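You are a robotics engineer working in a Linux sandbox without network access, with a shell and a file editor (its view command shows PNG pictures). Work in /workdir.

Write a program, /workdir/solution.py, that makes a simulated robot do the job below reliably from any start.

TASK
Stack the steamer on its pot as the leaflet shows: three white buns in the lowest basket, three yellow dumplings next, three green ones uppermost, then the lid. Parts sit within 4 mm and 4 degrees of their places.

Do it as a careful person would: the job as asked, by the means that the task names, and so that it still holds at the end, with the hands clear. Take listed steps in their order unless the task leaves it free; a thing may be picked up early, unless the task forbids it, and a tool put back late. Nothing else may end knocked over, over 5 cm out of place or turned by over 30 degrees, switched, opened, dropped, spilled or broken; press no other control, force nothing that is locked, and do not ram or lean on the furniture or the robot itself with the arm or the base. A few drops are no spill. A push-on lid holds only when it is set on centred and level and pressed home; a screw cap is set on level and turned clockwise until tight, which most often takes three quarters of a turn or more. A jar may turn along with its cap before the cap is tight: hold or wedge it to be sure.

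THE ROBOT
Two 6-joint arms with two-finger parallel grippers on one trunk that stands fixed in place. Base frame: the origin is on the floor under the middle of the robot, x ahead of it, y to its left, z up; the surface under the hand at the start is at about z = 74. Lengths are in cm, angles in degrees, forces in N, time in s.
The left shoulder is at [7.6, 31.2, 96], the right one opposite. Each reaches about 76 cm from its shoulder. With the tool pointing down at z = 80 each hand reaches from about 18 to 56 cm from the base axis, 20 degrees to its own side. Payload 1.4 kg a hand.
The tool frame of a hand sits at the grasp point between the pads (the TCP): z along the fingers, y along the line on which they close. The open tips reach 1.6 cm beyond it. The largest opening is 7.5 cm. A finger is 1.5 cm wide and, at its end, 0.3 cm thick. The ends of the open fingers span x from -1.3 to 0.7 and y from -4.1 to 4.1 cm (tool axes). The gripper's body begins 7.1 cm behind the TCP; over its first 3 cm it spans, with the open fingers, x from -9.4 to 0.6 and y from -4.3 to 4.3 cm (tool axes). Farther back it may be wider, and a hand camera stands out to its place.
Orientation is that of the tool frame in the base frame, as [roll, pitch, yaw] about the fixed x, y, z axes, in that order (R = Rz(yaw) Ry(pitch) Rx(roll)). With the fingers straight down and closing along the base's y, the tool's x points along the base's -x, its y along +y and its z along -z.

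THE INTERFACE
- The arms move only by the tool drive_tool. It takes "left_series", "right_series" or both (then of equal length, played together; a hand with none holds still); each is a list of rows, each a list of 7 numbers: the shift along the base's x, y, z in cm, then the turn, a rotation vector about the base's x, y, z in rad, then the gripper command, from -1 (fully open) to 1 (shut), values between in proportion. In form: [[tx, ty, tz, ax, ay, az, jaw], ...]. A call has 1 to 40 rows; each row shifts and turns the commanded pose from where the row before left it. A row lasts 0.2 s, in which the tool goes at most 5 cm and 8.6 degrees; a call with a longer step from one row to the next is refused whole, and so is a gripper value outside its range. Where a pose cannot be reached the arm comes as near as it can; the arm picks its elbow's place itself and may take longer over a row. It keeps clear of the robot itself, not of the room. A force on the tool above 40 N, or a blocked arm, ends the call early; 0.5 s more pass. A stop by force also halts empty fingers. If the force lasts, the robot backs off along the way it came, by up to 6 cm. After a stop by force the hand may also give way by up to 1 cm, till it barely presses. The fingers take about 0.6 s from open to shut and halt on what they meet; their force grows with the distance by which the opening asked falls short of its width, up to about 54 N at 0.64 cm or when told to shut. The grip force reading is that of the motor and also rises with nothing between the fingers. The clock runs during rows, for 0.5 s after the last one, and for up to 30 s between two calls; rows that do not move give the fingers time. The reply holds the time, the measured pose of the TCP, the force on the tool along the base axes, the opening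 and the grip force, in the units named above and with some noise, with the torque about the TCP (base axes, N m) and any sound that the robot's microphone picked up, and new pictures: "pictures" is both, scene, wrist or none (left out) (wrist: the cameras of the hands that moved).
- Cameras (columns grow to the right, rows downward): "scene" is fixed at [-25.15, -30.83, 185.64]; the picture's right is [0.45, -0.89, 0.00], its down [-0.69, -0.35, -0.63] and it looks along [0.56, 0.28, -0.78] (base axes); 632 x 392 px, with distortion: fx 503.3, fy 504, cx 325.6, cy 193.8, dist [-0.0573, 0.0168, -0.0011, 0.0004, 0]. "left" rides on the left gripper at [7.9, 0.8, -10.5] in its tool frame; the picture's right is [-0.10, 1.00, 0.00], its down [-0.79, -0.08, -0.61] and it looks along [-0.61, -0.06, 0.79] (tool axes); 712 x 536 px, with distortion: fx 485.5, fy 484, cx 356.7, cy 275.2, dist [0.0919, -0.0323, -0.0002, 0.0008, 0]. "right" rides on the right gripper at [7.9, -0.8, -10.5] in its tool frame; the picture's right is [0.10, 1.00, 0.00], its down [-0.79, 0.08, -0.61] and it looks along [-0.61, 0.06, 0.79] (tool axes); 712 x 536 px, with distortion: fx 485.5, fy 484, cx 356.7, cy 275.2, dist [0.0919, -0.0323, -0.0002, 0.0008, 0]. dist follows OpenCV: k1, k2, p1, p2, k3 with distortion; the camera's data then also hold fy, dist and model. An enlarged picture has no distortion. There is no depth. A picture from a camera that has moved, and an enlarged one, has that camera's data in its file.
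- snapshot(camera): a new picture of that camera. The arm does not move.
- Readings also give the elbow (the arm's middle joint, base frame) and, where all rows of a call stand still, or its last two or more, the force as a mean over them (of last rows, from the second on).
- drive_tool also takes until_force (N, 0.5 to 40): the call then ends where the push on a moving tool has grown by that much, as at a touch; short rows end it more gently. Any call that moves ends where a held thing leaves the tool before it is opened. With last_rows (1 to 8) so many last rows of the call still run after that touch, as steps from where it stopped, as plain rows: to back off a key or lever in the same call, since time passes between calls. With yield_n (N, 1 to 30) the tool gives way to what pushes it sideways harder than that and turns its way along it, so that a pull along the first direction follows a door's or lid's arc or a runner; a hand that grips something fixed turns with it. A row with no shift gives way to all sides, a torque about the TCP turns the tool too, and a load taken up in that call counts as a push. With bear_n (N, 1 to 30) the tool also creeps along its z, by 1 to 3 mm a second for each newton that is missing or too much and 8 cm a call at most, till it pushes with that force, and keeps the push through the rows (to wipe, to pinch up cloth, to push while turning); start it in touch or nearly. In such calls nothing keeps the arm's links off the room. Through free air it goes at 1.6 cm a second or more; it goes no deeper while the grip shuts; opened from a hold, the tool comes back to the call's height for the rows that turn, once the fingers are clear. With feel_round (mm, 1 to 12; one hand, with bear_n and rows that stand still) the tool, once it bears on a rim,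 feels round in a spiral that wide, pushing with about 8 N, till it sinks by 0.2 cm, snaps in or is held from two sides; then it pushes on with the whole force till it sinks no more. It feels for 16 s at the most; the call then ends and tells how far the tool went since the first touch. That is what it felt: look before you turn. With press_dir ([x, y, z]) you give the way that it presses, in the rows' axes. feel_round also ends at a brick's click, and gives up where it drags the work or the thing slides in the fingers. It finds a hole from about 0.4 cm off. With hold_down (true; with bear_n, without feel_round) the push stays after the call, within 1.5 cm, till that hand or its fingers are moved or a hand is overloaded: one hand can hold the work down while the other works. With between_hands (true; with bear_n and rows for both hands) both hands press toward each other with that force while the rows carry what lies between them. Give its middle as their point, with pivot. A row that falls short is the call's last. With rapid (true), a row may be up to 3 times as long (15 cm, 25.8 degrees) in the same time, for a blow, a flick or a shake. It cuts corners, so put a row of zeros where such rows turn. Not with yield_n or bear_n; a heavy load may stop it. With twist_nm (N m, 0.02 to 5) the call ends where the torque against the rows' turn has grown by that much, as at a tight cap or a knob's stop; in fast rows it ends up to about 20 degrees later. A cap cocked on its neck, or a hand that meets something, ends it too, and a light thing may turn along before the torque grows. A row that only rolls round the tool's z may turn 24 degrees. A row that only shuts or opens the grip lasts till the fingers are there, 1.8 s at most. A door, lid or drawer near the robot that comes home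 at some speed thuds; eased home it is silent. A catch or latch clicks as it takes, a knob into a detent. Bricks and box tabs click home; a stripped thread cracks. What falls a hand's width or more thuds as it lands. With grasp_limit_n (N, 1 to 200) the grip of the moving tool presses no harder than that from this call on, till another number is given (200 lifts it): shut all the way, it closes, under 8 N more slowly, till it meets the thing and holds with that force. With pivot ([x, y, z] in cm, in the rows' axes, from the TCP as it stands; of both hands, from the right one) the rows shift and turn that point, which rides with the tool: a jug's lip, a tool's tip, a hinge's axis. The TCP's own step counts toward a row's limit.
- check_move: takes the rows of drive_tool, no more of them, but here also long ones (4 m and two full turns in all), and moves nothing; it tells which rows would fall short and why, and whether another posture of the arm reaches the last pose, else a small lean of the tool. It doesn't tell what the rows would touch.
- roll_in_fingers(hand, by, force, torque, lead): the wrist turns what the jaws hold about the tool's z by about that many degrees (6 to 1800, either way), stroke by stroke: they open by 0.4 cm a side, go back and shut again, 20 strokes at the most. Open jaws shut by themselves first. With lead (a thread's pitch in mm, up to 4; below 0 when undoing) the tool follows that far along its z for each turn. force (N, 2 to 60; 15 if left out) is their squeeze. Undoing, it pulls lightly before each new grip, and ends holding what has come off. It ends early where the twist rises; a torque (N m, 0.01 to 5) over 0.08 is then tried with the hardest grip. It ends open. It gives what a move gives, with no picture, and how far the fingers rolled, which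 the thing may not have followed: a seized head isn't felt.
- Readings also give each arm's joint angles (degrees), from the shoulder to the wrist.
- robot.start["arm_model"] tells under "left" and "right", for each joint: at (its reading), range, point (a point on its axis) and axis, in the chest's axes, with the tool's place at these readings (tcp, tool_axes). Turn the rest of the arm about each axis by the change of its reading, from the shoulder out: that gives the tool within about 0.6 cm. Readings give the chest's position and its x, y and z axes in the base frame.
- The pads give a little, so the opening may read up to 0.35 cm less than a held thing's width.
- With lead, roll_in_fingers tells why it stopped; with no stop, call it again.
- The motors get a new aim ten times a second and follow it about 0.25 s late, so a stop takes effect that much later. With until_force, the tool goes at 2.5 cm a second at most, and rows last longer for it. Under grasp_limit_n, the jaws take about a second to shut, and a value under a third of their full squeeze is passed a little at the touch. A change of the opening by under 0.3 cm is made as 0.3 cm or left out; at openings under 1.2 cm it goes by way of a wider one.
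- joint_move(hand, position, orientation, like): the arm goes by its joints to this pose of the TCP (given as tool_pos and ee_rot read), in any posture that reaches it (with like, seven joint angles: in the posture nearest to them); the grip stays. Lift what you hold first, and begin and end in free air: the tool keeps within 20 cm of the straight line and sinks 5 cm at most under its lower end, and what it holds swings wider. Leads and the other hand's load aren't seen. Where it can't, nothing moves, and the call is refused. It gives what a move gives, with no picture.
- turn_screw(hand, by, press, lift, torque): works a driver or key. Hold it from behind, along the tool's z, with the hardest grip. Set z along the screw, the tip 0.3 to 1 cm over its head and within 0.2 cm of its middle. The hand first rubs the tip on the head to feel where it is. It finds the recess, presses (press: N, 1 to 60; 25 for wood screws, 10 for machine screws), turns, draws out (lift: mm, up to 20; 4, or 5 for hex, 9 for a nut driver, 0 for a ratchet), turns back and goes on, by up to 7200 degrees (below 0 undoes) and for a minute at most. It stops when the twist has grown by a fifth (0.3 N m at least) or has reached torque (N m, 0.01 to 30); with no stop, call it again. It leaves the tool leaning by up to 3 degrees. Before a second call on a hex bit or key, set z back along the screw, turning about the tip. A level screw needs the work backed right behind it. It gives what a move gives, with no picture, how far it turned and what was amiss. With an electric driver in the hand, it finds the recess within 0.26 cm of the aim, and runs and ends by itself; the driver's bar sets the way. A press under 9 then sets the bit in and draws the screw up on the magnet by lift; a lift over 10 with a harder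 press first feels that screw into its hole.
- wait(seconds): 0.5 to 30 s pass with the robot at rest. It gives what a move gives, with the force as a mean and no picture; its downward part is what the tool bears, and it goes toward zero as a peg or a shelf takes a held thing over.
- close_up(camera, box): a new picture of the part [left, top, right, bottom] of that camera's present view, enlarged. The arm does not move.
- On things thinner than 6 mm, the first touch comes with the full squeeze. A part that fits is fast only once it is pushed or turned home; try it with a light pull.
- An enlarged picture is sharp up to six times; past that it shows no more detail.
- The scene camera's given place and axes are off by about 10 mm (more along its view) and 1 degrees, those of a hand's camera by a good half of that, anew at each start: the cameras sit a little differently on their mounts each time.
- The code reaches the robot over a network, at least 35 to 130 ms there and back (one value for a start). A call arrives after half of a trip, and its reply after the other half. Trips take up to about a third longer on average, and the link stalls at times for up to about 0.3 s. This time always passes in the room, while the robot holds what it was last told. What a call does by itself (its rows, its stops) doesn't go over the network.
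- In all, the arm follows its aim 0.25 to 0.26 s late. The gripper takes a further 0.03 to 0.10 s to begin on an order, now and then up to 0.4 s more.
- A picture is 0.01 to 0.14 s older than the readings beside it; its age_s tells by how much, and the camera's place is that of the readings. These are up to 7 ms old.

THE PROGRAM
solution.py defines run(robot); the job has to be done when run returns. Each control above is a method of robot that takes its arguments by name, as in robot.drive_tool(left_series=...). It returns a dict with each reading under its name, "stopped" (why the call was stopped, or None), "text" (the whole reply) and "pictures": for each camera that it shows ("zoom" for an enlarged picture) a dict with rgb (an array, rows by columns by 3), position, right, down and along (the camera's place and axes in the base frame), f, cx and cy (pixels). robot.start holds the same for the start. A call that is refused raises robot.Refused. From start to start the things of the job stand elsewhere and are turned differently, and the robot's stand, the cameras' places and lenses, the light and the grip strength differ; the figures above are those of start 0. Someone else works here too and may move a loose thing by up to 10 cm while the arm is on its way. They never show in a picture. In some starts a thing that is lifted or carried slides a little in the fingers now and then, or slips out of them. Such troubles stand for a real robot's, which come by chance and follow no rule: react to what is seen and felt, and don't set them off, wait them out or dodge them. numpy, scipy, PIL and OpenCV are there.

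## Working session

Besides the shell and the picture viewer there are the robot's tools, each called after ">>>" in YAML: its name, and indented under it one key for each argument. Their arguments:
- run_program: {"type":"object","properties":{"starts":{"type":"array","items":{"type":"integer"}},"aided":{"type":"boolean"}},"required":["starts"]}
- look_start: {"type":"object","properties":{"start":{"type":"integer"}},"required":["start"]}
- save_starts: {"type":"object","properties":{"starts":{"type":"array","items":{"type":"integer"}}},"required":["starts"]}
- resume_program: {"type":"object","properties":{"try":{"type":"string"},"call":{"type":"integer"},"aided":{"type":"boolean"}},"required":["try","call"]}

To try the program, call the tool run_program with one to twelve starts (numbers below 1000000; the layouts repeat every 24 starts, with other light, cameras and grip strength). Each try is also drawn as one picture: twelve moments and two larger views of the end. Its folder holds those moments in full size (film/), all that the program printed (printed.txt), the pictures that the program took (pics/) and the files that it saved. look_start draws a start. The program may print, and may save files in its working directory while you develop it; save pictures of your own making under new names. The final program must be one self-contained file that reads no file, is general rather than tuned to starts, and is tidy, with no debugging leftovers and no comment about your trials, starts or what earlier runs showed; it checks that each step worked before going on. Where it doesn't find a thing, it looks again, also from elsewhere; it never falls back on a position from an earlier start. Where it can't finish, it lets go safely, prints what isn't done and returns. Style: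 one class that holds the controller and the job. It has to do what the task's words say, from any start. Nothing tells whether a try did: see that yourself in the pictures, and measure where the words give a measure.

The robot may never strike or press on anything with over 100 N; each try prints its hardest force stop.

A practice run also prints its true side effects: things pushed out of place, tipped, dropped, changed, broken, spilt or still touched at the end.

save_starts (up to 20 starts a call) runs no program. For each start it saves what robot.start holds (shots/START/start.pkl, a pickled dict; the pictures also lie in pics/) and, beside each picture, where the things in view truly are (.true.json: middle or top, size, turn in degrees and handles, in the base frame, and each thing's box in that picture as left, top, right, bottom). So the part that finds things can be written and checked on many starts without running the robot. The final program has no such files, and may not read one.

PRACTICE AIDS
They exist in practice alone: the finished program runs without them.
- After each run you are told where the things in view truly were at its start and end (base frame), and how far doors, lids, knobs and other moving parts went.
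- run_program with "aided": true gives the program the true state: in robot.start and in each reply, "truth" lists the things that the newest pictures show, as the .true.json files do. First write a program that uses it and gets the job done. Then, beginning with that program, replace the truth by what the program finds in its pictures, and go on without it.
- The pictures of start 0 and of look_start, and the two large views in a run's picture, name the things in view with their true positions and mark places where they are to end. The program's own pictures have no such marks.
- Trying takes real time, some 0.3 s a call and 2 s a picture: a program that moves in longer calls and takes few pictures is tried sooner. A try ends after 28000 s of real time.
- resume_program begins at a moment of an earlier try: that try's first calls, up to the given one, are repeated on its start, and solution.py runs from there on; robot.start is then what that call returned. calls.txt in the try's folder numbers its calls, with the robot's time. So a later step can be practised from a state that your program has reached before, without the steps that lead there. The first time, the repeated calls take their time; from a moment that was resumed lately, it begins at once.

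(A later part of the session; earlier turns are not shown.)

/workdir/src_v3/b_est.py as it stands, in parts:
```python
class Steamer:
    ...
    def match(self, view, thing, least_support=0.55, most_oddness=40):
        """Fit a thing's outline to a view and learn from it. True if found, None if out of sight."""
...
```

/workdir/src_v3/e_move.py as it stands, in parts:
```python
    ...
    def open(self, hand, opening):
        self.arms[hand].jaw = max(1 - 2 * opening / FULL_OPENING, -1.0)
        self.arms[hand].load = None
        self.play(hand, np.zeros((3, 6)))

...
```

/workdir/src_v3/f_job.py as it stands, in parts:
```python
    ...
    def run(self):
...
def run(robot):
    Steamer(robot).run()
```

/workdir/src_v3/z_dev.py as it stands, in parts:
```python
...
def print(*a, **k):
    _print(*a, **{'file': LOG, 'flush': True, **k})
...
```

>>> run_program:
  starts: [0,6,8,10,11,12,13,15,16,17,18,19]
  aided: true

```text
start 0: the program ran to its end; ended at 1256 s after 755 calls; force stops 0; side effects: st shumai1 broken; picture: runs/020_start0/film.png
truly, at the start (base frame, cm): steamer pot middle [63.3, 3.9, 77.0], turned -135.0 degrees; steamer basket middle [71.9, 37.6, 76.9], turned -135.0 degrees; pork bun middle [60.1, 21.7, 76.9], turned -96.0 degrees; pork bun middle [41.0, 12.0, 76.9], turned 104.0 degrees; pork bun middle [54.2, 16.0, 76.9], turned -16.0 degrees; steamer basket middle [80.5, 16.2, 76.9], turned -124.0 degrees; shumai dumpling middle [35.1, 6.3, 76.8], turned -176.0 degrees; shumai dumpling middle [58.8, 29.0, 76.8], turned -136.0 degrees; shumai dumpling middle [48.2, 10.3, 76.8], turned 64.0 degrees; steamer basket middle [46.4, -15.9, 76.9], turned -70.0 degrees; cabbage dumpling middle [52.8, 23.3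, 76.8], turned -56.0 degrees; cabbage dumpling middle [42.3, 4.7, 76.8], turned 144.0 degrees; cabbage dumpling middle [46.9, 17.6, 76.8], turned 24.0 degrees; steamer lid middle [27.6, -7.6, 76.9], turned -133.0 degrees; dumpling board middle [49.1, 15.4, 74.6], turned -136.0 degrees
truly, at the end (base frame, cm): steamer pot middle [63.3, 3.9, 77.0], turned -135.0 degrees; steamer basket middle [63.1, 4.0, 82.1], turned -136.0 degrees; pork bun middle [64.3, 7.4, 82.1], turned -31.0 degrees; steamer basket middle [63.3, 3.9, 87.1], turned -135.0 degrees; shumai dumpling middle [35.1, 6.3, 76.8], turned -176.0 degrees; shumai dumpling middle [67.7, 1.9, 87.1], turned -136.0 degrees; shumai dumpling middle [48.2, 10.3, 76.8], turned 64.0 degrees; steamer basket middle [46.4, -15.9, 76.9], turned -70.0 degrees; cabbage dumpling middle [52.8, 23.3, 76.8], turned -56.0 degrees; cabbage dumpling middle [42.3, 4.7, 76.8], turned 144.0 degrees; cabbage dumpling middle [46.9, 17.6, 76.8], turned 24.0 degrees; steamer lid middle [27.6, -7.6, 76.9], turned -133.0 degrees; knurled nut middle [15.7, -44.0, 74.7], turned -135.0 degrees; knurled nut middle [20.5, -48.8, 74.7], turned -135.0 degrees; bearing block middle [11.5, -48.2, 75.6], turned -135.0 degrees; bridge bar middle [9.0, -54.0, 74.6], turned -135.0 degrees
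calls 755 clock 1255.6 cpu 129

start 6: the program ran to its end; ended at 972 s after 556 calls; force stops 0; side effects: none; picture: runs/020_start6/film.png
truly, at the start (base frame, cm): steamer pot middle [63.3, 3.9, 77.0], turned -135.0 degrees; steamer basket middle [75.3, 39.8, 76.9], turned -130.0 degrees; pork bun middle [61.3, 25.3, 76.9], turned -93.0 degrees; pork bun middle [42.7, 14.7, 76.9], turned 107.0 degrees; pork bun middle [55.7, 19.3, 76.9], turned -13.0 degrees; steamer basket middle [78.6, 17.2, 76.9], turned -137.0 degrees; shumai dumpling middle [37.1, 8.7, 76.8], turned -173.0 degrees; shumai dumpling middle [59.7, 32.5, 76.8], turned -133.0 degrees; shumai dumpling middle [50.1, 13.4, 76.8], turned 67.0 degrees; steamer basket middle [47.6, -13.4, 76.9], turned -113.0 degrees; cabbage dumpling middle [54.0, 26.6, 76.8], turned -53.0 degrees; cabbage dumpling middle [44.4, 7.4, 76.8], turned 147.0 degrees; cabbage dumpling middle [48.4, 20.6, 76.8], turned 27.0 degrees; steamer lid middle [27.7, -9.8, 76.9], turned -136.0 degrees
truly, at the end (base frame, cm): steamer pot middle [63.3, 3.9, 77.0], turned -135.0 degrees; steamer basket middle [63.3, 3.8, 82.1], turned -136.0 degrees; steamer basket middle [63.4, 3.8, 87.1], turned -136.0 degrees; steamer basket middle [63.5, 4.0, 92.1], turned -135.0 degrees; steamer lid middle [63.5, 4.0, 97.1], turned 178.0 degrees; dumpling board middle [50.6, 18.5, 74.6], turned -133.0 degrees
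calls 556 clock 972.4 cpu 88

start 8: the program ran to its end; ended at 1144 s after 647 calls; force stops 0; side effects: st shumai2 broken; picture: runs/020_start8/film.png
truly, at the start (base frame, cm): steamer pot middle [63.3, 3.9, 77.0], turned -135.0 degrees; steamer basket middle [74.5, 39.6, 76.9], turned -135.0 degrees; pork bun middle [61.6, 23.6, 76.9], turned -95.0 degrees; pork bun middle [42.6, 13.6, 76.9], turned 105.0 degrees; pork bun middle [55.7, 17.8, 76.9], turned -15.0 degrees; steamer basket middle [79.1, 18.8, 76.9], turned -124.0 degrees; shumai dumpling middle [36.8, 7.8, 76.8], turned -175.0 degrees; shumai dumpling middle [60.1, 30.9, 76.8], turned -135.0 degrees; shumai dumpling middle [49.9, 12.1, 76.8], turned 65.0 degrees; steamer basket middle [49.1, -13.2, 76.9], turned -79.0 degrees; cabbage dumpling middle [54.3, 25.1, 76.8], turned -55.0 degrees; cabbage dumpling middle [44.1, 6.3, 76.8], turned 145.0 degrees; cabbage dumpling middle [48.4, 19.3, 76.8], turned 25.0 degrees; steamer lid middle [27.9, -8.4, 76.9], turned -142.0 degrees; dumpling board middle [50.6, 17.1, 74.6], turned -135.0 degrees
truly, at the end (base frame, cm): steamer pot middle [63.3, 3.9, 77.0], turned -135.0 degrees; steamer basket middle [63.4, 3.9, 82.1], turned -135.0 degrees; steamer basket middle [63.4, 4.0, 87.1], turned -135.0 degrees; steamer basket middle [63.2, 4.0, 92.1], turned -135.0 degrees; steamer lid middle [63.3, 4.0, 97.1], turned 136.0 degrees; knurled nut middle [20.5, -48.8, 74.7], turned -135.0 degrees; bearing block middle [11.5, -48.2, 75.6], turned -135.0 degrees; bearing block middle [16.3, -53.0, 75.6], turned -135.0 degrees; bridge bar middle [9.0, -54.0, 74.6], turned -135.0 degrees; dough ramp middle [17.7, -62.2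, 76.9], turned -135.0 degrees; side frame middle [5.1, -57.8, 78.4], turned -135.0 degrees; dumpling board middle [50.8, 17.1, 74.6], turned -135.0 degrees
calls 647 clock 1143.7 cpu 112

start 10: the program ran to its end; ended at 1020 s after 569 calls; force stops 0; side effects: none; picture: runs/020_start10/film.png
truly, at the start (base frame, cm): steamer pot middle [63.3, 3.9, 77.0], turned -135.0 degrees; steamer basket middle [74.5, 40.1, 76.9], turned -136.0 degrees; pork bun middle [61.1, 22.1, 76.9], turned -96.0 degrees; pork bun middle [42.0, 12.5, 76.9], turned 104.0 degrees; pork bun middle [55.2, 16.5, 76.9], turned -16.0 degrees; steamer basket middle [81.1, 21.7, 76.9], turned -133.0 degrees; shumai dumpling middle [36.1, 6.8, 76.8], turned -176.0 degrees; shumai dumpling middle [59.8, 29.5, 76.8], turned -136.0 degrees; shumai dumpling middle [49.2, 10.8, 76.8], turned 64.0 degrees; steamer basket middle [48.9, -13.3, 76.9], turned -97.0 degrees; cabbage dumpling middle [53.8, 23.8, 76.8], turned -56.0 degrees; cabbage dumpling middle [43.3, 5.1, 76.8], turned 144.0 degrees; cabbage dumpling middle [47.9, 18.1, 76.8], turned 24.0 degrees; steamer lid middle [29.1, -7.0, 76.9], turned -130.0 degrees; dumpling board middle [50.1, 15.9, 74.6], turned -136.0 degrees
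truly, at the end (base frame, cm): steamer pot middle [63.3, 3.9, 77.0], turned -135.0 degrees; steamer basket middle [63.4, 4.0, 82.1], turned -135.0 degrees; steamer basket middle [63.4, 4.0, 87.1], turned -135.0 degrees; steamer basket middle [63.2, 4.0, 92.1], turned -135.0 degrees; steamer lid middle [63.3, 3.8, 97.1], turned -25.0 degrees; knurled nut middle [15.7, -44.0, 74.7], turned -135.0 degrees; dumpling board middle [50.1, 15.9, 74.6], turned -136.0 degrees
calls 569 clock 1019.8 cpu 99

start 11: the program ran to its end; ended at 1113 s after 638 calls; force stops 0; side effects: st shumai0 broken; st shumai1 broken; picture: runs/020_start11/film.png
truly, at the start (base frame, cm): steamer pot middle [63.3, 3.9, 77.0], turned -135.0 degrees; steamer basket middle [74.3, 36.7, 76.9], turned -135.0 degrees; pork bun middle [61.2, 24.9, 76.9], turned -92.0 degrees; pork bun middle [42.9, 13.8, 76.9], turned 108.0 degrees; pork bun middle [55.8, 18.8, 76.9], turned -12.0 degrees; steamer basket middle [78.1, 18.5, 76.9], turned -138.0 degrees; shumai dumpling middle [37.5, 7.6, 76.8], turned -172.0 degrees; shumai dumpling middle [59.4, 32.1, 76.8], turned -132.0 degrees; shumai dumpling middle [50.3, 12.7, 76.8], turned 68.0 degrees; steamer basket middle [46.5, -15.9, 76.9], turned -85.0 degrees; cabbage dumpling middle [53.9, 26.0, 76.8], turned -52.0 degrees; cabbage dumpling middle [44.8, 6.6, 76.8], turned 148.0 degrees; cabbage dumpling middle [48.4, 19.9, 76.8], turned 28.0 degrees; steamer lid middle [29.4, -6.4, 76.9], turned -140.0 degrees; dumpling board middle [50.7, 17.8, 74.6], turned -132.0 degrees
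truly, at the end (base frame, cm): steamer pot middle [63.3, 3.9, 77.0], turned -135.0 degrees; steamer basket middle [63.4, 3.9, 82.1], turned -137.0 degrees; steamer basket middle [63.4, 3.8, 87.1], turned -135.0 degrees; steamer basket middle [63.3, 4.0, 92.1], turned -135.0 degrees; steamer lid middle [63.3, 4.1, 97.1], turned -22.0 degrees; knurled nut middle [20.5, -48.8, 74.7], turned -135.0 degrees; bearing block middle [11.5, -48.2, 75.6], turned -135.0 degrees; bearing block middle [16.3, -53.0, 75.6], turned -135.0 degrees; bridge bar middle [9.0, -54.0, 74.6], turned -135.0 degrees; dough ramp middle [17.7, -62.2, 76.9], turned -135.0 degrees; side frame middle [5.1, -57.8, 78.4], turned -135.0 degrees; dumpling board middle [50.7, 17.8, 74.6], turned -132.0 degrees
calls 638 clock 1112.6 cpu 111

start 12: the program ran to its end; ended at 1056 s after 631 calls; force stops 0; side effects: none; picture: runs/020_start12/film.png
truly, at the start (base frame, cm): steamer pot middle [63.3, 3.9, 77.0], turned -135.0 degrees; steamer basket middle [74.2, 38.4, 76.9], turned -144.0 degrees; pork bun middle [61.2, 23.9, 76.9], turned -96.0 degrees; pork bun middle [42.2, 14.1, 76.9], turned 104.0 degrees; pork bun middle [55.3, 18.2, 76.9], turned -16.0 degrees; steamer basket middle [80.5, 16.2, 76.9], turned -131.0 degrees; shumai dumpling middle [36.3, 8.4, 76.8], turned -176.0 degrees; shumai dumpling middle [59.8, 31.2, 76.8], turned -136.0 degrees; shumai dumpling middle [49.4, 12.5, 76.8], turned 64.0 degrees; steamer basket middle [48.6, -14.2, 76.9], turned -90.0 degrees; cabbage dumpling middle [53.9, 25.5, 76.8], turned -56.0 degrees; cabbage dumpling middle [43.5, 6.8, 76.8], turned 144.0 degrees; cabbage dumpling middle [48.1, 19.8, 76.8],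 turned 24.0 degrees; steamer lid middle [29.1, -8.3, 76.9], turned -136.0 degrees; dumpling board middle [50.2, 17.6, 74.6], turned -136.0 degrees; knurled nut middle [15.7, -44.0, 74.7], turned -135.0 degrees
truly, at the end (base frame, cm): steamer pot middle [63.3, 3.9, 77.0], turned -135.0 degrees; steamer basket middle [63.4, 3.9, 82.1], turned -136.0 degrees; steamer basket middle [63.2, 3.9, 87.1], turned -137.0 degrees; steamer basket middle [63.2, 3.9, 92.1], turned -135.0 degrees; steamer lid middle [63.3, 4.0, 97.1], turned 169.0 degrees; knurled nut middle [15.7, -44.0, 74.7], turned -135.0 degrees; knurled nut middle [20.5, -48.8, 74.7], turned -135.0 degrees; bearing block middle [16.3, -53.0, 75.6], turned -135.0 degrees; bridge bar middle [9.0, -54.0, 74.6], turned -135.0 degrees; dough ramp middle [17.7, -62.2, 76.9], turned -135.0 degrees; side frame middle [5.1, -57.8, 78.4], turned -135.0 degrees; dumpling board middle [50.2, 17.6, 74.6], turned -136.0 degrees
calls 631 clock 1056.0 cpu 96

start 13: the program ran to its end; ended at 766 s after 472 calls; force stops 0; side effects: none; picture: runs/020_start13/film.png
truly, at the start (base frame, cm): steamer pot middle [63.3, 3.9, 77.0], turned -135.0 degrees; steamer basket middle [74.0, 39.0, 76.9], turned -132.0 degrees; pork bun middle [61.8, 24.1, 76.9], turned -96.0 degrees; pork bun middle [42.8, 14.2, 76.9], turned 104.0 degrees; pork bun middle [55.9, 18.4, 76.9], turned -16.0 degrees; steamer basket middle [78.5, 18.2, 76.9], turned -124.0 degrees; shumai dumpling middle [36.9, 8.5, 76.8], turned -176.0 degrees; shumai dumpling middle [60.4, 31.4, 76.8], turned -136.0 degrees; shumai dumpling middle [50.1, 12.6, 76.8], turned 64.0 degrees; steamer basket middle [47.9, -15.7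, 76.9], turned -96.0 degrees; cabbage dumpling middle [54.5, 25.7, 76.8], turned -56.0 degrees; cabbage dumpling middle [44.2, 6.9, 76.8], turned 144.0 degrees; cabbage dumpling middle [48.7, 19.9, 76.8], turned 24.0 degrees; steamer lid middle [28.0, -8.4, 76.9], turned -140.0 degrees; dumpling board middle [50.8, 17.7, 74.6], turned -136.0 degrees
truly, at the end (base frame, cm): steamer pot middle [63.4, 3.1, 77.0], turned -132.0 degrees; steamer basket middle [64.0, 3.5, 82.5], turned -107.0 degrees; pork bun middle [61.8, 24.1, 76.9], turned -96.0 degrees; pork bun middle [42.8, 14.2, 76.9], turned 104.0 degrees; pork bun middle [55.9, 18.4, 76.9], turned -16.0 degrees; steamer basket middle [78.5, 18.2, 76.9], turned -124.0 degrees; shumai dumpling middle [36.9, 8.5, 76.8], turned -176.0 degrees; shumai dumpling middle [60.4, 31.4, 76.8], turned -136.0 degrees; shumai dumpling middle [50.1, 12.6, 76.8], turned 64.0 degrees; steamer basket middle [47.9, -15.7, 76.9], turned -96.0 degrees; cabbage dumpling middle [54.5, 25.7, 76.8], turned -56.0 degrees; cabbage dumpling middle [44.2, 6.9, 76.8], turned 144.0 degrees; cabbage dumpling middle [48.7, 19.9, 76.8], turned 24.0 degrees; steamer lid middle [28.0, -8.4, 76.9], turned -140.0 degrees; knurled nut middle [15.7, -44.0, 74.7], turned -135.0 degrees; bridge bar middle [9.0, -54.0, 74.6], turned -135.0 degrees
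calls 472 clock 766.0 cpu 86

start 15: the program ran to its end; ended at 1109 s after 618 calls; force stops 0; side effects: st shumai0 broken; picture: runs/020_start15/film.png
truly, at the start (base frame, cm): steamer pot middle [63.3, 3.9, 77.0], turned -135.0 degrees; steamer basket middle [74.1, 38.9, 76.9], turned -135.0 degrees; pork bun middle [62.7, 24.4, 76.9], turned -94.0 degrees; pork bun middle [44.0, 14.0, 76.9], turned 106.0 degrees; pork bun middle [57.0, 18.5, 76.9], turned -14.0 degrees; steamer basket middle [79.8, 16.7, 76.9], turned -130.0 degrees; shumai dumpling middle [38.3, 8.1, 76.8], turned -174.0 degrees; shumai dumpling middle [61.1, 31.6, 76.8], turned -134.0 degrees; shumai dumpling middle [51.3, 12.6, 76.8], turned 66.0 degrees; steamer basket middle [49.0, -12.2, 76.9], turned -95.0 degrees; cabbage dumpling middle [55.4, 25.7, 76.8], turned -54.0 degrees; cabbage dumpling middle [45.6, 6.7, 76.8], turned 146.0 degrees; cabbage dumpling middle [49.7, 19.9, 76.8], turned 26.0 degrees; steamer lid middle [31.0, -3.2, 76.9], turned -135.0 degrees
truly, at the end (base frame, cm): steamer pot middle [63.3, 3.9, 77.0], turned -135.0 degrees; steamer basket middle [63.3, 3.9, 82.1], turned -136.0 degrees; steamer basket middle [63.5, 3.9, 87.1], turned -135.0 degrees; steamer basket middle [63.6, 4.0, 92.1], turned -135.0 degrees; steamer lid middle [63.6, 4.0, 97.1], turned -170.0 degrees; knurled nut middle [15.7, -44.0, 74.7], turned -135.0 degrees; knurled nut middle [20.5, -48.8, 74.7], turned -135.0 degrees; bearing block middle [16.3, -53.0, 75.6], turned -135.0 degrees; dough ramp middle [17.7, -62.2, 76.9], turned -135.0 degrees; side frame middle [5.1, -57.8, 78.4], turned -135.0 degrees; dumpling board middle [51.9, 17.7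, 74.6], turned -134.0 degrees
calls 618 clock 1108.5 cpu 105

start 16: the program ran to its end; ended at 1100 s after 620 calls; force stops 0; side effects: none; picture: runs/020_start16/film.png
truly, at the start (base frame, cm): steamer pot middle [63.3, 3.9, 77.0], turned -135.0 degrees; steamer basket middle [74.7, 39.1, 76.9], turned -137.0 degrees; pork bun middle [59.3, 23.1, 76.9], turned -94.0 degrees; pork bun middle [40.6, 12.6, 76.9], turned 106.0 degrees; pork bun middle [53.6, 17.2, 76.9], turned -14.0 degrees; steamer basket middle [79.4, 18.2, 76.9], turned -115.0 degrees; shumai dumpling middle [34.9, 6.7, 76.8], turned -174.0 degrees; shumai dumpling middle [57.7, 30.3, 76.8], turned -134.0 degrees; shumai dumpling middle [47.9, 11.3, 76.8], turned 66.0 degrees; steamer basket middle [47.2, -13.5, 76.9], turned -73.0 degrees; cabbage dumpling middle [52.0, 24.4, 76.8], turned -54.0 degrees; cabbage dumpling middle [42.2, 5.4, 76.8], turned 146.0 degrees; cabbage dumpling middle [46.3, 18.5, 76.8], turned 26.0 degrees; steamer lid middle [27.6, -7.6, 76.9], turned -133.0 degrees; dumpling board middle [48.6, 16.4, 74.6], turned -134.0 degrees
truly, at the end (base frame, cm): steamer pot middle [63.3, 3.9, 77.0], turned -135.0 degrees; steamer basket middle [63.2, 3.7, 82.1], turned -135.0 degrees; steamer basket middle [63.3, 3.9, 87.1], turned -136.0 degrees; steamer basket middle [63.2, 3.9, 92.1], turned -136.0 degrees; steamer lid middle [63.2, 4.0, 97.1], turned 179.0 degrees; dumpling board middle [48.7, 16.2, 74.6], turned -134.0 degrees
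calls 620 clock 1099.5 cpu 102

start 17: the program ran to its end; ended at 1149 s after 627 calls; force stops 0; side effects: st shumai0 broken; picture: runs/020_start17/film.png
truly, at the start (base frame, cm): steamer pot middle [63.3, 3.9, 77.0], turned -135.0 degrees; steamer basket middle [74.7, 37.0, 76.9], turned -135.0 degrees; pork bun middle [61.9, 22.7, 76.9], turned -95.0 degrees; pork bun middle [43.0, 12.6, 76.9], turned 105.0 degrees; pork bun middle [56.1, 16.9, 76.9], turned -15.0 degrees; steamer basket middle [80.5, 18.4, 76.9], turned -121.0 degrees; shumai dumpling middle [37.2, 6.8, 76.8], turned -175.0 degrees; shumai dumpling middle [60.4, 30.0, 76.8], turned -135.0 degrees; shumai dumpling middle [50.3, 11.1, 76.8], turned 65.0 degrees; steamer basket middle [49.0, -12.2, 76.9], turned -95.0 degrees; cabbage dumpling middle [54.6, 24.2, 76.8], turned -55.0 degrees; cabbage dumpling middle [44.5, 5.3, 76.8], turned 145.0 degrees; cabbage dumpling middle [48.8, 18.4, 76.8], turned 25.0 degrees; steamer lid middle [27.7, -8.7, 76.9], turned -130.0 degrees; dumpling board middle [51.0, 16.2, 74.6], turned -135.0 degrees
truly, at the end (base frame, cm): steamer pot middle [63.3, 3.9, 77.0], turned -135.0 degrees; steamer basket middle [63.3, 3.8, 82.1], turned -135.0 degrees; steamer basket middle [63.3, 3.8, 87.1], turned -136.0 degrees; steamer basket middle [63.2, 3.9, 92.1], turned -135.0 degrees; steamer lid middle [63.3, 4.0, 97.1], turned 178.0 degrees; dumpling board middle [51.0, 16.2, 74.6], turned -135.0 degrees
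calls 627 clock 1149.2 cpu 110

start 18: the program ran to its end; ended at 1080 s after 606 calls; force stops 0; side effects: none; picture: runs/020_start18/film.png
truly, at the start (base frame, cm): steamer pot middle [63.3, 3.9, 77.0], turned -135.0 degrees; steamer basket middle [76.7, 40.8, 76.9], turned -129.0 degrees; pork bun middle [62.6, 24.9, 76.9], turned -95.0 degrees; pork bun middle [43.8, 14.6, 76.9], turned 105.0 degrees; pork bun middle [56.9, 19.0, 76.9], turned -15.0 degrees; steamer basket middle [81.0, 18.9, 76.9], turned -114.0 degrees; shumai dumpling middle [38.1, 8.8, 76.8], turned -175.0 degrees; shumai dumpling middle [61.1, 32.1, 76.8], turned -135.0 degrees; shumai dumpling middle [51.1, 13.2, 76.8], turned 65.0 degrees; steamer basket middle [49.0, -12.2, 76.9], turned -95.0 degrees; cabbage dumpling middle [55.3, 26.3, 76.8], turned -55.0 degrees; cabbage dumpling middle [45.4, 7.3, 76.8], turned 145.0 degrees; cabbage dumpling middle [49.6, 20.4, 76.8], turned 25.0 degrees; steamer lid middle [29.1, -6.8, 76.9], turned -136.0 degrees; dumpling board middle [51.8, 18.3, 74.6], turned -135.0 degrees
truly, at the end (base frame, cm): steamer pot middle [63.3, 3.9, 77.0], turned -135.0 degrees; steamer basket middle [63.4, 3.9, 82.1], turned -135.0 degrees; steamer basket middle [63.2, 3.9, 87.1], turned -135.0 degrees; steamer basket middle [63.2, 4.0, 92.1], turned -135.0 degrees; steamer lid middle [63.2, 4.1, 97.1], turned 178.0 degrees; knurled nut middle [20.5, -48.8, 74.7], turned -135.0 degrees; dumpling board middle [51.8, 18.3, 74.6], turned -135.0 degrees
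calls 606 clock 1079.6 cpu 98

start 19: the program ran to its end; ended at 1037 s after 565 calls; force stops 0; side effects: none; picture: runs/020_start19/film.png
truly, at the start (base frame, cm): steamer pot middle [63.3, 3.9, 77.0], turned -135.0 degrees; steamer basket middle [76.5, 39.5, 76.9], turned -132.0 degrees; pork bun middle [60.4, 23.7, 76.9], turned -93.0 degrees; pork bun middle [41.8, 13.1, 76.9], turned 107.0 degrees; pork bun middle [54.7, 17.8, 76.9], turned -13.0 degrees; steamer basket middle [79.4, 18.2, 76.9], turned -115.0 degrees; shumai dumpling middle [36.2, 7.1, 76.8], turned -173.0 degrees; shumai dumpling middle [58.7, 31.0, 76.8], turned -133.0 degrees; shumai dumpling middle [49.1, 11.8, 76.8], turned 67.0 degrees; steamer basket middle [47.1, -15.4, 76.9], turned -80.0 degrees; cabbage dumpling middle [53.0, 25.0, 76.8], turned -53.0 degrees; cabbage dumpling middle [43.5, 5.8, 76.8], turned 147.0 degrees; cabbage dumpling middle [47.4, 19.0, 76.8], turned 27.0 degrees; steamer lid middle [29.3, -5.5, 76.9], turned -138.0 degrees; dumpling board middle [49.7, 16.9, 74.6], turned -133.0 degrees; knurled nut middle [15.7, -44.0, 74.7], turned -135.0 degrees
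truly, at the end (base frame, cm): steamer pot middle [63.3, 3.9, 77.0], turned -135.0 degrees; steamer basket middle [63.1, 3.9, 82.1], turned -136.0 degrees; steamer basket middle [63.2, 4.0, 87.1], turned -135.0 degrees; steamer basket middle [63.3, 4.0, 92.1], turned -135.0 degrees; steamer lid middle [63.3, 3.9, 97.1], turned -42.0 degrees; knurled nut middle [15.7, -44.0, 74.7], turned -135.0 degrees; knurled nut middle [20.5, -48.8, 74.7], turned -135.0 degrees; bearing block middle [16.3, -53.0, 75.6], turned -135.0 degrees; bridge bar middle [9.0, -54.0, 74.6], turned -135.0 degrees; side frame middle [5.1, -57.8, 78.4], turned -135.0 degrees; dumpling board middle [49.8, 16.9, 74.6], turned -133.0 degrees
calls 565 clock 1037.3 cpu 94
```

```bash
cd /workdir; for d in runs/020_*; do echo == $d; grep -v "^   \|^discover\|^plan\|^closed\|^reviewed\|^seated\|^SHORT.*stopped\|^handles\|hand was stopped" $d/dev.log | cut -c1-150 | sed 's/; the commanded pose is now the measured one//' | head -24; done
```

```text
== runs/020_start0
EVENT 268 stopped in row 28 (left hand): the held thing left the tool []
the shumai slipped out of the left hand
a shumai is not to be found
a shumai is not to be found
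a shumai is not to be found
a shumai is not to be found
a shumai is not to be found
a shumai is not to be found
a shumai is not to be found
a shumai is not to be found
a shumai is not to be found
a shumai is not to be found
a shumai is not to be found
a shumai is not to be found
a shumai is not to be found
Stopped: the step with the shumai did not succeed
Not in place: shumai, shumai, shumai, basket, green, green, green, lid
END 755 1255.6
== runs/020_start10
The steamer is stacked.
END 569 1019.8
== runs/020_start11
the fingers missed the shumai
the fingers missed the shumai
the fingers missed the shumai
Not in place: shumai
END 638 1112.6
== runs/020_start12
a green is no longer where it was
Not in place: shumai, green
END 631 1056.0
== runs/020_start13
the basket is not seen at its place
a basket is not to be found
a basket is not to be found
a basket is not to be found
a basket is not to be found
a basket is not to be found
a basket is not to be found
a basket is not to be found
a basket is not to be found
a basket is not to be found
Stopped: the step with the basket did not succeed
Not in place: basket, bun, bun, bun, basket, shumai, shumai, shumai, basket, green, green, green, lid
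END 472 766.0
== runs/020_start15
EVENT 205 stopped in row 1 (left hand): the held thing left the tool []
a green is no longer where it was
The steamer is stacked.
END 618 1108.5
== runs/020_start16
EVENT 338 stopped in row 8 (left hand): the held thing left the tool []
the shumai slipped out of the left hand
The steamer is stacked.
END 620 1099.5
== runs/020_start17
the fingers missed the shumai
the fingers missed the shumai
the basket cannot be set down as it is held
The steamer is stacked.
END 627 1149.2
== runs/020_start18
the basket cannot be set down as it is held
The steamer is stacked.
END 606 1079.6
== runs/020_start19
The steamer is stacked.
END 565 1037.3
== runs/020_start6
Not in place: basket
END 556 972.4
== runs/020_start8
the fingers missed the shumai
the fingers missed the shumai
EVENT 375 stopped in row 8 (left hand): the held thing left the tool []
the shumai slipped out of the left hand
the left hand does not get to the green
Not in place: shumai
END 647 1143.7
```

```bash
cd /workdir/dev; cat > ana.py <<'E'
import sys,pickle,glob,numpy as np
from numpy.linalg import norm
np.set_printoptions(precision=2,suppress=True,linewidth=200)
IDEAL=np.array([(63.3,3.9)])+3.65*np.array([(np.cos(a),np.sin(a)) for a in np.radians([-45,75,195])])
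def load(run): return pickle.load(open(f'/workdir/runs/{run}/events.pkl','rb'))
def final(run):
    start,EV=load(run); out=[]
    last={}
    for e in EV:
        if e[0]=='truth':
            for k in ('bun','shumai','green','basket','lid'):
                ts=[t for t in e[3] if t[0]==k and norm(np.array(t[1:3])-(63.3,3.9))<7]
                for t in ts:
                    if k in('basket','lid'): last[k,round((t[3]-82.1)/5)]=t
                    elif abs(t[3]-{'bun':82.1,'shumai':87,'green':92}[k])<.6: last[k,norm(IDEAL-t[1:3],axis=1).argmin()]=t
    s=''
    for L,k in enumerate(('bun','shumai','green')):
        b=last.get(('basket',L))
        if not b: continue
        o=np.array(b[1:3])-(63.3,3.9); s+=' B%.2f'%norm(o)
        for i in range(3):
            t=last.get((k,i))
            if t:
                d=np.array(t[1:3])-IDEAL[i]; s+=' %s(%+.2f,%+.2f)%s%s'%(k[0],*d,'!' if max(norm(d),norm(d-o))>.35 else ' ','T%d'%t[5] if t[5]>3 else '')
            else: s+=' -'
    print(run[9:].ljust(3),s)
if __name__=='__main__':
    for d in sorted(glob.glob(f'/workdir/runs/{sys.argv[1]}_*')): final(d.split('/')[-1])
E
python ana.py 020; grep -h "^closed" ../runs/020_*/dev.log | awk '{a[$2]=a[$2]" "$3} END {for (k in a) print k,a[k]}'
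```

```text
0    B0.22 b(-0.18,+0.08)  b(+0.06,-0.03)  b(-0.17,+0.24)  B0.00 s(+1.82,+0.58)!T91 - - B0.14 - - -
10   B0.14 b(+0.12,-0.12)  b(+0.06,-0.03)  b(+0.03,-0.06)  B0.14 s(+0.02,-0.02)  s(-0.24,-0.03)! s(+0.03,-0.06)  B0.14 g(+0.02,+0.18)  g(-0.04,+0.17)  g(-0.07,-0.16) 
11   B0.10 b(+0.22,+0.08)  b(+0.16,-0.03)  b(-0.07,+0.04)  B0.14 s(-0.58,-0.62)! s(-0.04,+0.07)  s(-0.17,-0.06)  B0.10 g(+0.22,+0.08)  g(+0.36,+0.17)! g(-0.07,-0.06) 
12   B0.10 b(-0.38,-0.12)! b(-0.04,+0.07)  b(+0.03,+0.24)  B0.10 s(-0.38,-0.12)! s(-0.04,-0.03)  s(+0.03,+0.14)  B0.10 g(+0.12,+0.08)  g(+0.06,+0.07)  g(-0.17,+0.04) 
13   B0.81 - - - B0.22 - - -
15   B0.00 b(+0.02,+0.08)  b(+0.06,-0.03)  b(+0.13,-0.16)  B0.20 s(+0.22,+0.08)  s(+0.06,-0.03)  s(+0.13,+0.14)  B0.32 g(+0.32,+0.08)  g(+0.36,+0.07)! g(+0.33,+0.04) 
16   B0.22 b(+0.22,-0.32)! b(+0.06,-0.13)  b(-0.07,+0.04)  B0.00 s(+0.02,-0.02)  s(-0.14,+0.27)  s(-0.07,+0.24)  B0.10 g(-0.18,-0.32)! g(+0.06,-0.03)  g(-0.07,+0.14) 
17   B0.10 b(+0.02,-0.22)  b(+0.06,-0.13)  b(+0.13,+0.04)  B0.10 s(+0.02,+0.08)  s(-0.34,+0.07)! s(-0.17,+0.04)  B0.10 g(-0.08,+0.08)  g(-0.04,-0.13)  g(-0.07,-0.06) 
18   B0.10 b(-0.08,-0.02)  b(-0.14,-0.13)  b(-0.17,+0.04)  B0.10 s(-0.18,-0.22)  s(-0.14,-0.13)  s(-0.07,-0.06)  B0.14 g(+0.02,-0.02)  g(-0.24,+0.07)  g(-0.07,-0.16) 
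19   B0.20 b(-0.18,+0.18)  b(+0.06,-0.23)  b(-0.27,+0.04)  B0.14 s(-0.08,-0.02)  s(-0.04,+0.07)  s(-0.17,+0.04)  B0.10 g(+0.12,+0.18)  g(+0.06,-0.13)  g(+0.03,+0.14) 
6    B0.10 b(-0.08,-0.02)  b(+0.16,-0.13)  b(-0.07,+0.24)! B0.14 s(+0.12,+0.08)  s(-0.04,-0.03)  s(-0.07,-0.06)  B0.22 g(+0.32,+0.08)  g(+0.06,+0.07)  g(+0.13,-0.16) 
8    B0.10 b(+0.32,-0.02)  b(+0.46,-0.03)! b(-0.07,-0.06)  B0.14 s(+0.02,-0.12)  s(-0.54,-0.33)! s(-0.17,+0.24)  B0.14 g(+0.02,-0.02)  g(-0.14,+0.07)  g(-0.07,-0.16) 
bun  4.0 4.05 4.2 3.96 4.03 4.11 4.03 3.74 4.09 4.02 3.73 3.9 3.89 4.06 4.06 4.05 3.88 4.2 4.03 4.05 3.98 4.02 4.06 4.06 3.82 4.29 4.06 4.11 3.72 4.08 4.03 3.82 4.01
basket  0.64 0.59 0.55 0.63 0.63 0.63 0.56 0.63 0.59 0.61 0.62 0.61 0.64 0.59 0.62 0.6 0.62 0.55 0.62 0.62 0.59 0.53 0.66 0.62 0.55 0.62 0.69 0.66 0.58 0.65 0.68 0.62 0.65 0.59 0.56
lid  2.29 2.27 2.26 2.3 2.27 2.29 2.26 2.3 2.24 2.25
green  3.37 3.33 3.33 3.6 3.64 3.5 3.44 3.47 3.41 3.36 3.44 3.42 3.4 3.65 3.6 3.43 3.41 3.5 3.35 3.39 3.35 3.46 3.38 3.39 3.46 3.46 3.43 3.29 3.29 3.67
shumai  3.08 2.96 3.29 3.44 2.59 2.94 3.11 2.59 2.73 2.76 3.14 3.34 3.3 3.02 3.36 3.25 3.15 2.98 3.33 3.05 3.17 2.95 2.55 2.62 2.99 3.16 2.96 3.08 3.14 3.02 3.3 3.12 2.76 3.3 3.11 2.66 2.7 2.86 3.33 3.24
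```

```bash
cd /workdir/dev; cat > grip.py <<'E'
from ana import *
import re
for d in sorted(glob.glob(f'/workdir/runs/{sys.argv[1]}_*')):
    run=d.split('/')[-1]; start,EV=load(run); F={e[1]:e for e in EV if e[0]=='feel'}
    n=0
    for l in open(d+'/dev.log'):
        m=re.match(r'\s+settle (\d+)',l)
        if m: n=int(m.group(1))
        m=re.match(r'plan \w+ \[.*?\] (\w+) \S+ \S+ tilt (\S+) incline (\S+)',l)
        if m: h=m.group(1); pl=m.group(2,3)
        if l.startswith('closed '+sys.argv[2]):
            s=''
            for k in range(n+1,n+6):
                if k in F: s+=' %.2f/%.1f(%.1f)'%(*F[k][3][h][:2],F[k][2]-F[max(j for j in F if j<k)][2])
            print(run[9:],n,pl,s,re.sub(' +',' ',l[l.index('['):].strip())[:22])
E
python grip.py 020 shumai; python grip.py 020 bun | head -24
```

```text
0 259 ('54.0', '0.0')  4.11/0.1(1.6) 3.23/10.4(1.2) 3.08/2.8(0.8) 3.08/3.5(0.9) 3.08/3.1(1.1) [ 0.18 -0.15 0.15 0.28
10 268 ('57.0', '0.0')  4.07/0.1(2.1) 3.37/1.0(1.2) 2.96/5.4(1.3) 2.96/5.7(0.8) 2.96/5.7(1.1) [-0.1 0. -0.01 -0.3 0.
10 300 ('51.0', '0.0')  4.14/0.1(2.2) 3.29/1.7(1.4) 3.29/1.7(0.8) 3.29/1.1(1.1) [-0.07 -0.04 -0.09 0.0
10 334 ('36.0', '-5.0')  4.11/0.0(2.2) 3.44/1.6(1.2) 3.44/1.6(0.8) 3.44/1.3(1.1) [ 0.03 -0.05 -0.03 0.4
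11 272 ('51.0', '0.0')  4.17/0.1(1.6) 3.04/15.4(1.7) 2.55/16.2(1.3) 2.59/7.0(1.3) 5.98/0.0(1.4) [-0.13 -0.04 -0.15 1.1
11 291 ('51.0', '0.0')  4.20/0.1(2.0) 2.97/2.5(1.4) 2.94/1.5(0.8) 2.94/2.1(1.0) [-0.26 -0.11 -0.01 -1.
11 325 ('54.0', '0.0')  4.17/0.1(2.0) 3.25/8.1(1.2) 3.11/2.9(0.7) 3.11/2.9(0.8) 3.11/2.9(1.1) [-0.12 0.08 -0.08 0.79
11 367 ('36.0', '-5.0')  4.13/0.1(2.0) 3.46/1.2(1.2) 2.87/9.4(1.3) 2.55/5.7(1.6) 2.59/6.4(1.3) [ 0.06 0.02 -0.04 -0.8
11 387 ('36.0', '-5.0')  4.09/0.0(2.4) 3.11/1.6(1.4) 2.80/6.9(1.3) 2.73/5.2(0.8) 2.73/5.0(0.8) [ 0.1 -0.12 0.02 -0.83
11 409 ('36.0', '-5.0')  4.03/0.0(2.5) 3.08/0.5(1.1) 2.76/3.6(0.8) 2.76/3.5(0.8) 2.76/3.8(1.1) [-0.04 0.05 -0.06 1.16
12 282 ('51.0', '0.0')  4.14/0.1(1.6) 3.23/8.1(1.2) 3.14/3.8(0.7) 3.14/3.4(0.8) 3.14/4.0(1.0) [0.02 0.11 0.08 0.33 1
12 315 ('51.0', '0.0')  4.03/0.1(2.2) 3.34/1.4(1.1) 3.34/1.0(0.8) 3.34/1.4(1.1) [ 0.06 -0.03 0.01 0.52
12 350 ('33.0', '-4.0')  4.05/0.1(2.1) 3.33/2.8(1.0) 3.30/2.0(0.7) 3.30/1.8(1.1) [ 0.02 0.17 -0.01 0.53
15 263 ('54.0', '0.0')  4.12/0.0(1.4) 3.08/7.1(1.7) 3.02/4.4(0.8) 3.02/4.9(0.8) 3.02/5.0(1.1) [ 0.06 -0.02 0.09 -0.2
15 300 ('54.0', '0.0')  4.03/0.0(2.2) 3.36/1.6(1.2) 3.36/1.0(0.8) 3.36/1.3(1.1) [-0.13 0.11 -0.02 0.77
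15 349 ('36.0', '-5.0')  4.20/0.0(2.0) 3.39/7.8(1.2) 3.25/2.5(0.8) 3.25/3.2(0.8) 3.25/2.7(1.1) [ 0.01 0. 0.15 0.41 0.
16 257 ('51.0', '0.0')  4.20/0.0(1.8) 3.20/4.1(1.2) 3.15/2.7(0.7) 3.15/2.8(0.8) 3.15/2.7(1.1) [ 0.09 0.03 0.01 -0.38
16 295 ('54.0', '0.0')  4.05/0.2(2.2) 3.38/1.2(1.1) 2.98/5.1(1.4) 2.98/5.3(0.7) 2.98/5.4(1.1) [-0.14 0.06 -0.06 0.87
16 332 ('36.0', '-5.0')  4.08/0.0(2.2) 3.35/4.1(1.0) 3.33/1.7(0.8) 3.33/1.9(1.1) [ 0.04 -0.1 -0.02 0. 0
16 360 ('36.0', '-5.0')  4.15/0.2(1.9) 3.08/5.6(1.8) 3.05/4.6(0.8) 3.05/4.9(1.1) [-0.06 0.04 -0.01 0.63
17 277 ('57.0', '0.0')  4.18/0.0(1.6) 3.30/10.4(1.2) 3.17/3.0(0.9) 3.17/3.2(0.8) 3.17/2.7(1.1) [ 0.06 -0.09 0.05 -1.3
17 307 ('54.0', '0.0')  4.07/0.1(2.2) 3.39/0.6(1.2) 2.95/5.7(1.3) 2.95/5.7(0.8) 2.95/6.0(1.1) [ 0.01 0.01 -0.03 -0.5
17 343 ('33.0', '-4.0')  4.16/0.1(2.0) 3.37/15.3(1.4) 2.55/13.3(1.6) 2.55/6.6(1.3) 5.96/0.0(1.8) [ 0.04 -0.09 -0.03 0.3
17 360 ('33.0', '-4.0')  4.07/0.0(2.2) 2.68/8.4(1.9) 2.62/5.6(0.8) 2.62/6.0(0.8) 5.92/0.0(1.9) [ 0.05 0.07 -0.08 0.79
17 378 ('33.0', '-4.0')  4.03/0.0(2.2) 3.01/4.2(1.2) 2.99/2.7(0.9) 2.97/3.5(1.1) [-0.07 0.03 -0.11 0.68
18 259 ('51.0', '0.0')  4.17/0.1(1.6) 3.20/5.8(1.2) 3.16/3.4(0.8) 3.16/2.6(0.8) 3.16/2.7(1.1) [-0.04 -0.1 -0.08 1.14
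18 293 ('54.0', '0.0')  4.06/0.0(2.2) 2.96/5.3(1.9) 2.96/5.1(0.8) 2.96/4.4(1.1) [ 0. -0.23 0.03 -0.77 
18 330 ('36.0', '-5.0')  4.06/0.1(2.2) 3.47/0.9(1.1) 3.08/4.2(1.4) 3.08/4.6(0.8) 3.08/4.6(1.1) [ 0.11 -0. 0.13 -0. 0.
19 265 ('51.0', '0.0')  4.16/0.0(1.8) 3.33/10.2(1.2) 3.14/3.2(0.8) 3.14/3.4(0.9) 3.14/3.8(1.1) [ 0.06 0.05 0.01 -1.09
19 302 ('48.0', '0.0')  4.03/0.1(2.2) 3.15/9.3(1.2) 3.02/4.1(0.9) 3.02/4.3(0.8) 3.02/3.9(1.1) [-0.05 -0.17 -0.06 0.8
19 336 ('36.0', '-5.0')  4.03/0.0(2.2) 3.33/4.1(1.0) 3.30/2.0(0.8) 3.30/1.9(1.2) [-0.03 0.04 -0.02 0.43
6 254 ('54.0', '0.0')  4.16/0.1(1.7) 3.20/5.7(1.6) 3.12/2.8(0.8) 3.12/3.1(0.7) 3.12/2.8(1.1) [ 0.04 -0.03 0.06 0.18
6 286 ('51.0', '0.0')  4.03/0.1(2.2) 2.96/15.9(1.7) 2.73/5.8(1.3) 2.76/6.5(1.3) 2.76/6.3(1.0) [-0.11 0.23 -0.08 0.77
6 320 ('36.0', '-5.0')  4.06/0.1(2.2) 3.35/4.6(1.0) 3.30/2.4(0.7) 3.30/2.0(0.8) 3.30/2.8(1.1) [ 0.07 0. 0.18 0.01 -0
8 256 ('51.0', '0.0')  4.16/0.1(1.6) 3.28/7.1(1.2) 3.11/3.0(0.8) 3.11/2.7(0.8) 3.11/2.7(1.1) [ 0. 0.06 -0.18 -0.83 
8 292 ('51.0', '0.0')  4.12/0.1(2.0) 3.04/6.1(1.7) 2.61/3.3(1.3) 2.66/6.1(1.3) 5.98/0.0(1.4) [0.06 0.04 0. 1.33 0.6
8 311 ('51.0', '0.0')  4.07/0.1(2.2) 3.10/1.3(1.4) 2.70/5.8(1.2) 2.70/5.7(0.8) 5.99/0.0(1.4) [ 0.19 -0.16 0.1 -0.69
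8 330 ('51.0', '0.0')  4.10/0.0(2.2) 3.08/9.5(1.2) 2.86/2.6(0.8) 2.86/3.1(0.8) 2.86/3.1(1.1) [-0.03 -0. 0.04 -0.08 
8 368 ('36.0', '-9.0')  4.07/0.1(2.2) 3.37/3.9(1.0) 3.33/2.6(0.7) 3.33/2.1(0.8) 3.33/2.6(1.1) [-0.04 -0.12 -0.11 -0.
8 397 ('36.0', '-9.0')  4.09/0.1(2.2) 3.29/7.0(1.5) 3.24/4.6(0.8) 3.24/3.8(0.7) 3.24/4.8(1.1) [-0.09 0.01 0.22 0.48 
0 94 ('54.0', '0.0')  5.06/0.0(1.8) 4.16/9.5(1.3) 4.00/1.8(0.8) 4.00/1.9(0.8) 4.00/2.1(1.1) [ 0.1 0.1 0.17 0.07 0.
0 129 ('51.0', '6.0')  5.10/0.1(2.3) 4.16/7.2(1.2) 4.05/2.0(0.8) 4.05/2.0(0.9) 4.05/2.3(1.1) [-0.08 0.1 -0.08 0.53 
0 164 ('30.0', '-8.0')  4.95/0.1(2.2) 4.38/9.8(1.0) 4.20/2.2(0.9) 4.20/1.7(0.8) 4.20/1.9(1.1) [ 0.02 -0.13 -0.08 0.7
10 108 ('57.0', '0.0')  5.03/0.1(2.1) 4.07/7.5(1.2) 3.96/1.7(0.8) 3.96/1.9(0.8) 3.96/1.8(1.1) [-0.08 -0. -0.09 -0.17
10 143 ('54.0', '0.0')  5.11/0.1(1.3) 4.11/4.6(1.2) 4.03/2.1(0.8) 4.03/2.6(0.8) 4.03/2.0(1.1) [-0.01 0.01 0.03 -0.92
10 175 ('30.0', '-8.0')  5.07/0.1(1.6) 4.22/7.0(1.2) 4.11/2.7(0.8) 4.11/2.3(0.8) 4.11/2.4(1.1) [ 0.07 -0.05 0.04 0.11
11 109 ('54.0', '0.0')  5.04/0.1(1.6) 4.17/9.2(1.2) 4.03/2.0(0.8) 4.03/2.1(0.7) 4.03/2.3(1.1) [ 0.18 0.12 0.2 -0.87 
11 141 ('54.0', '0.0')  5.11/0.1(1.4) 3.78/5.1(2.3) 3.74/4.1(0.8) 3.74/3.5(1.1) [ 0.15 -0.09 -0.03 -0.
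11 176 ('30.0', '-8.0')  5.11/0.0(1.6) 4.17/7.0(1.2) 4.09/2.7(0.8) 4.09/2.8(0.8) 4.09/2.4(1.0) [0.06 0. 0.17 0.15 0.3
12 115 ('54.0', '0.0')  5.07/0.0(1.6) 4.19/11.1(1.1) 4.02/2.1(0.8) 4.02/2.3(0.7) 4.02/2.3(1.1) [-0.24 0.09 -0.17 -1.2
12 154 ('48.0', '0.0')  5.10/0.1(1.3) 3.78/6.0(1.9) 3.73/4.3(0.8) 3.73/3.8(0.7) 3.73/4.3(1.1) [-0.24 -0.09 -0.24 -0.
12 191 ('27.0', '-7.0')  5.02/0.1(2.2) 4.38/1.9(0.9) 3.90/3.7(1.3) 3.90/4.0(0.7) 3.90/4.6(1.1) [-0.05 0.05 -0.11 0.55
15 92 ('54.0', '0.0')  5.10/0.1(1.8) 4.03/9.4(1.4) 3.89/3.7(0.8) 3.89/3.6(0.8) 3.89/3.3(1.1) [ 0.02 0.02 -0.02 0.24
15 127 ('54.0', '0.0')  5.10/0.0(1.4) 4.06/2.9(1.2) 4.06/2.1(0.8) 4.06/2.4(1.1) [ 0.21 0.01 0. 0.08 -0
15 158 ('30.0', '-4.0')  5.07/0.1(2.0) 4.14/6.5(1.2) 4.06/2.4(0.8) 4.06/2.8(0.8) 4.06/2.6(1.1) [ 0.25 -0.14 0.28 -0.0
16 100 ('48.0', '0.0')  5.10/0.1(1.8) 4.10/4.2(1.2) 4.05/1.3(0.7) 4.05/1.9(0.9) 4.05/2.0(1.0) [ 0.24 -0.22 -0.04 0.6
16 134 ('51.0', '0.0')  5.10/0.0(1.3) 3.95/6.6(1.4) 3.88/3.9(0.8) 3.88/2.6(0.8) 3.88/2.5(1.0) [-0. -0.05 -0.05 -0.79
16 173 ('30.0', '-8.0')  4.95/0.0(2.2) 4.33/8.1(1.0) 4.22/2.1(0.8) 4.20/2.0(0.8) 4.20/1.5(1.1) [ 0.59 -0.41 0.37 -0.6
17 105 ('57.0', '0.0')  5.06/0.0(1.6) 4.07/3.3(1.2) 4.03/2.4(0.9) 4.03/2.5(0.8) 4.03/2.6(1.1) [-0.01 -0.04 -0.01 0.1
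17 138 ('54.0', '0.0')  5.10/0.1(1.5) 4.16/7.4(1.2) 4.05/1.8(0.8) 4.05/1.9(0.8) 4.05/1.9(1.1) [-0.06 -0.32 -0.17 -1.
17 175 ('30.0', '-4.0')  5.04/0.1(2.2) 4.07/6.7(1.2) 3.98/2.7(0.8) 3.98/2.5(0.8) 3.98/2.4(1.1) [ 0.01 -0.04 0.15 0.19
18 93 ('54.0', '0.0')  5.07/0.0(1.6) 4.10/6.0(1.2) 4.02/2.2(0.8) 4.02/2.1(0.8) 4.02/2.2(1.1) [ 0.09 -0.07 -0.03 -0.
18 127 ('51.0', '0.0')  5.11/0.1(1.4) 4.06/3.1(1.2) 4.06/1.7(0.8) 4.06/1.2(1.2) [0.19 0.1 0.14 0.86 0.
18 161 ('30.0', '-8.0')  4.99/0.0(1.6) 4.25/10.7(1.2) 4.06/1.7(0.8) 4.06/2.5(0.8) 4.06/2.1(1.1) [ 0.08 0.07 -0.01 0.18
```

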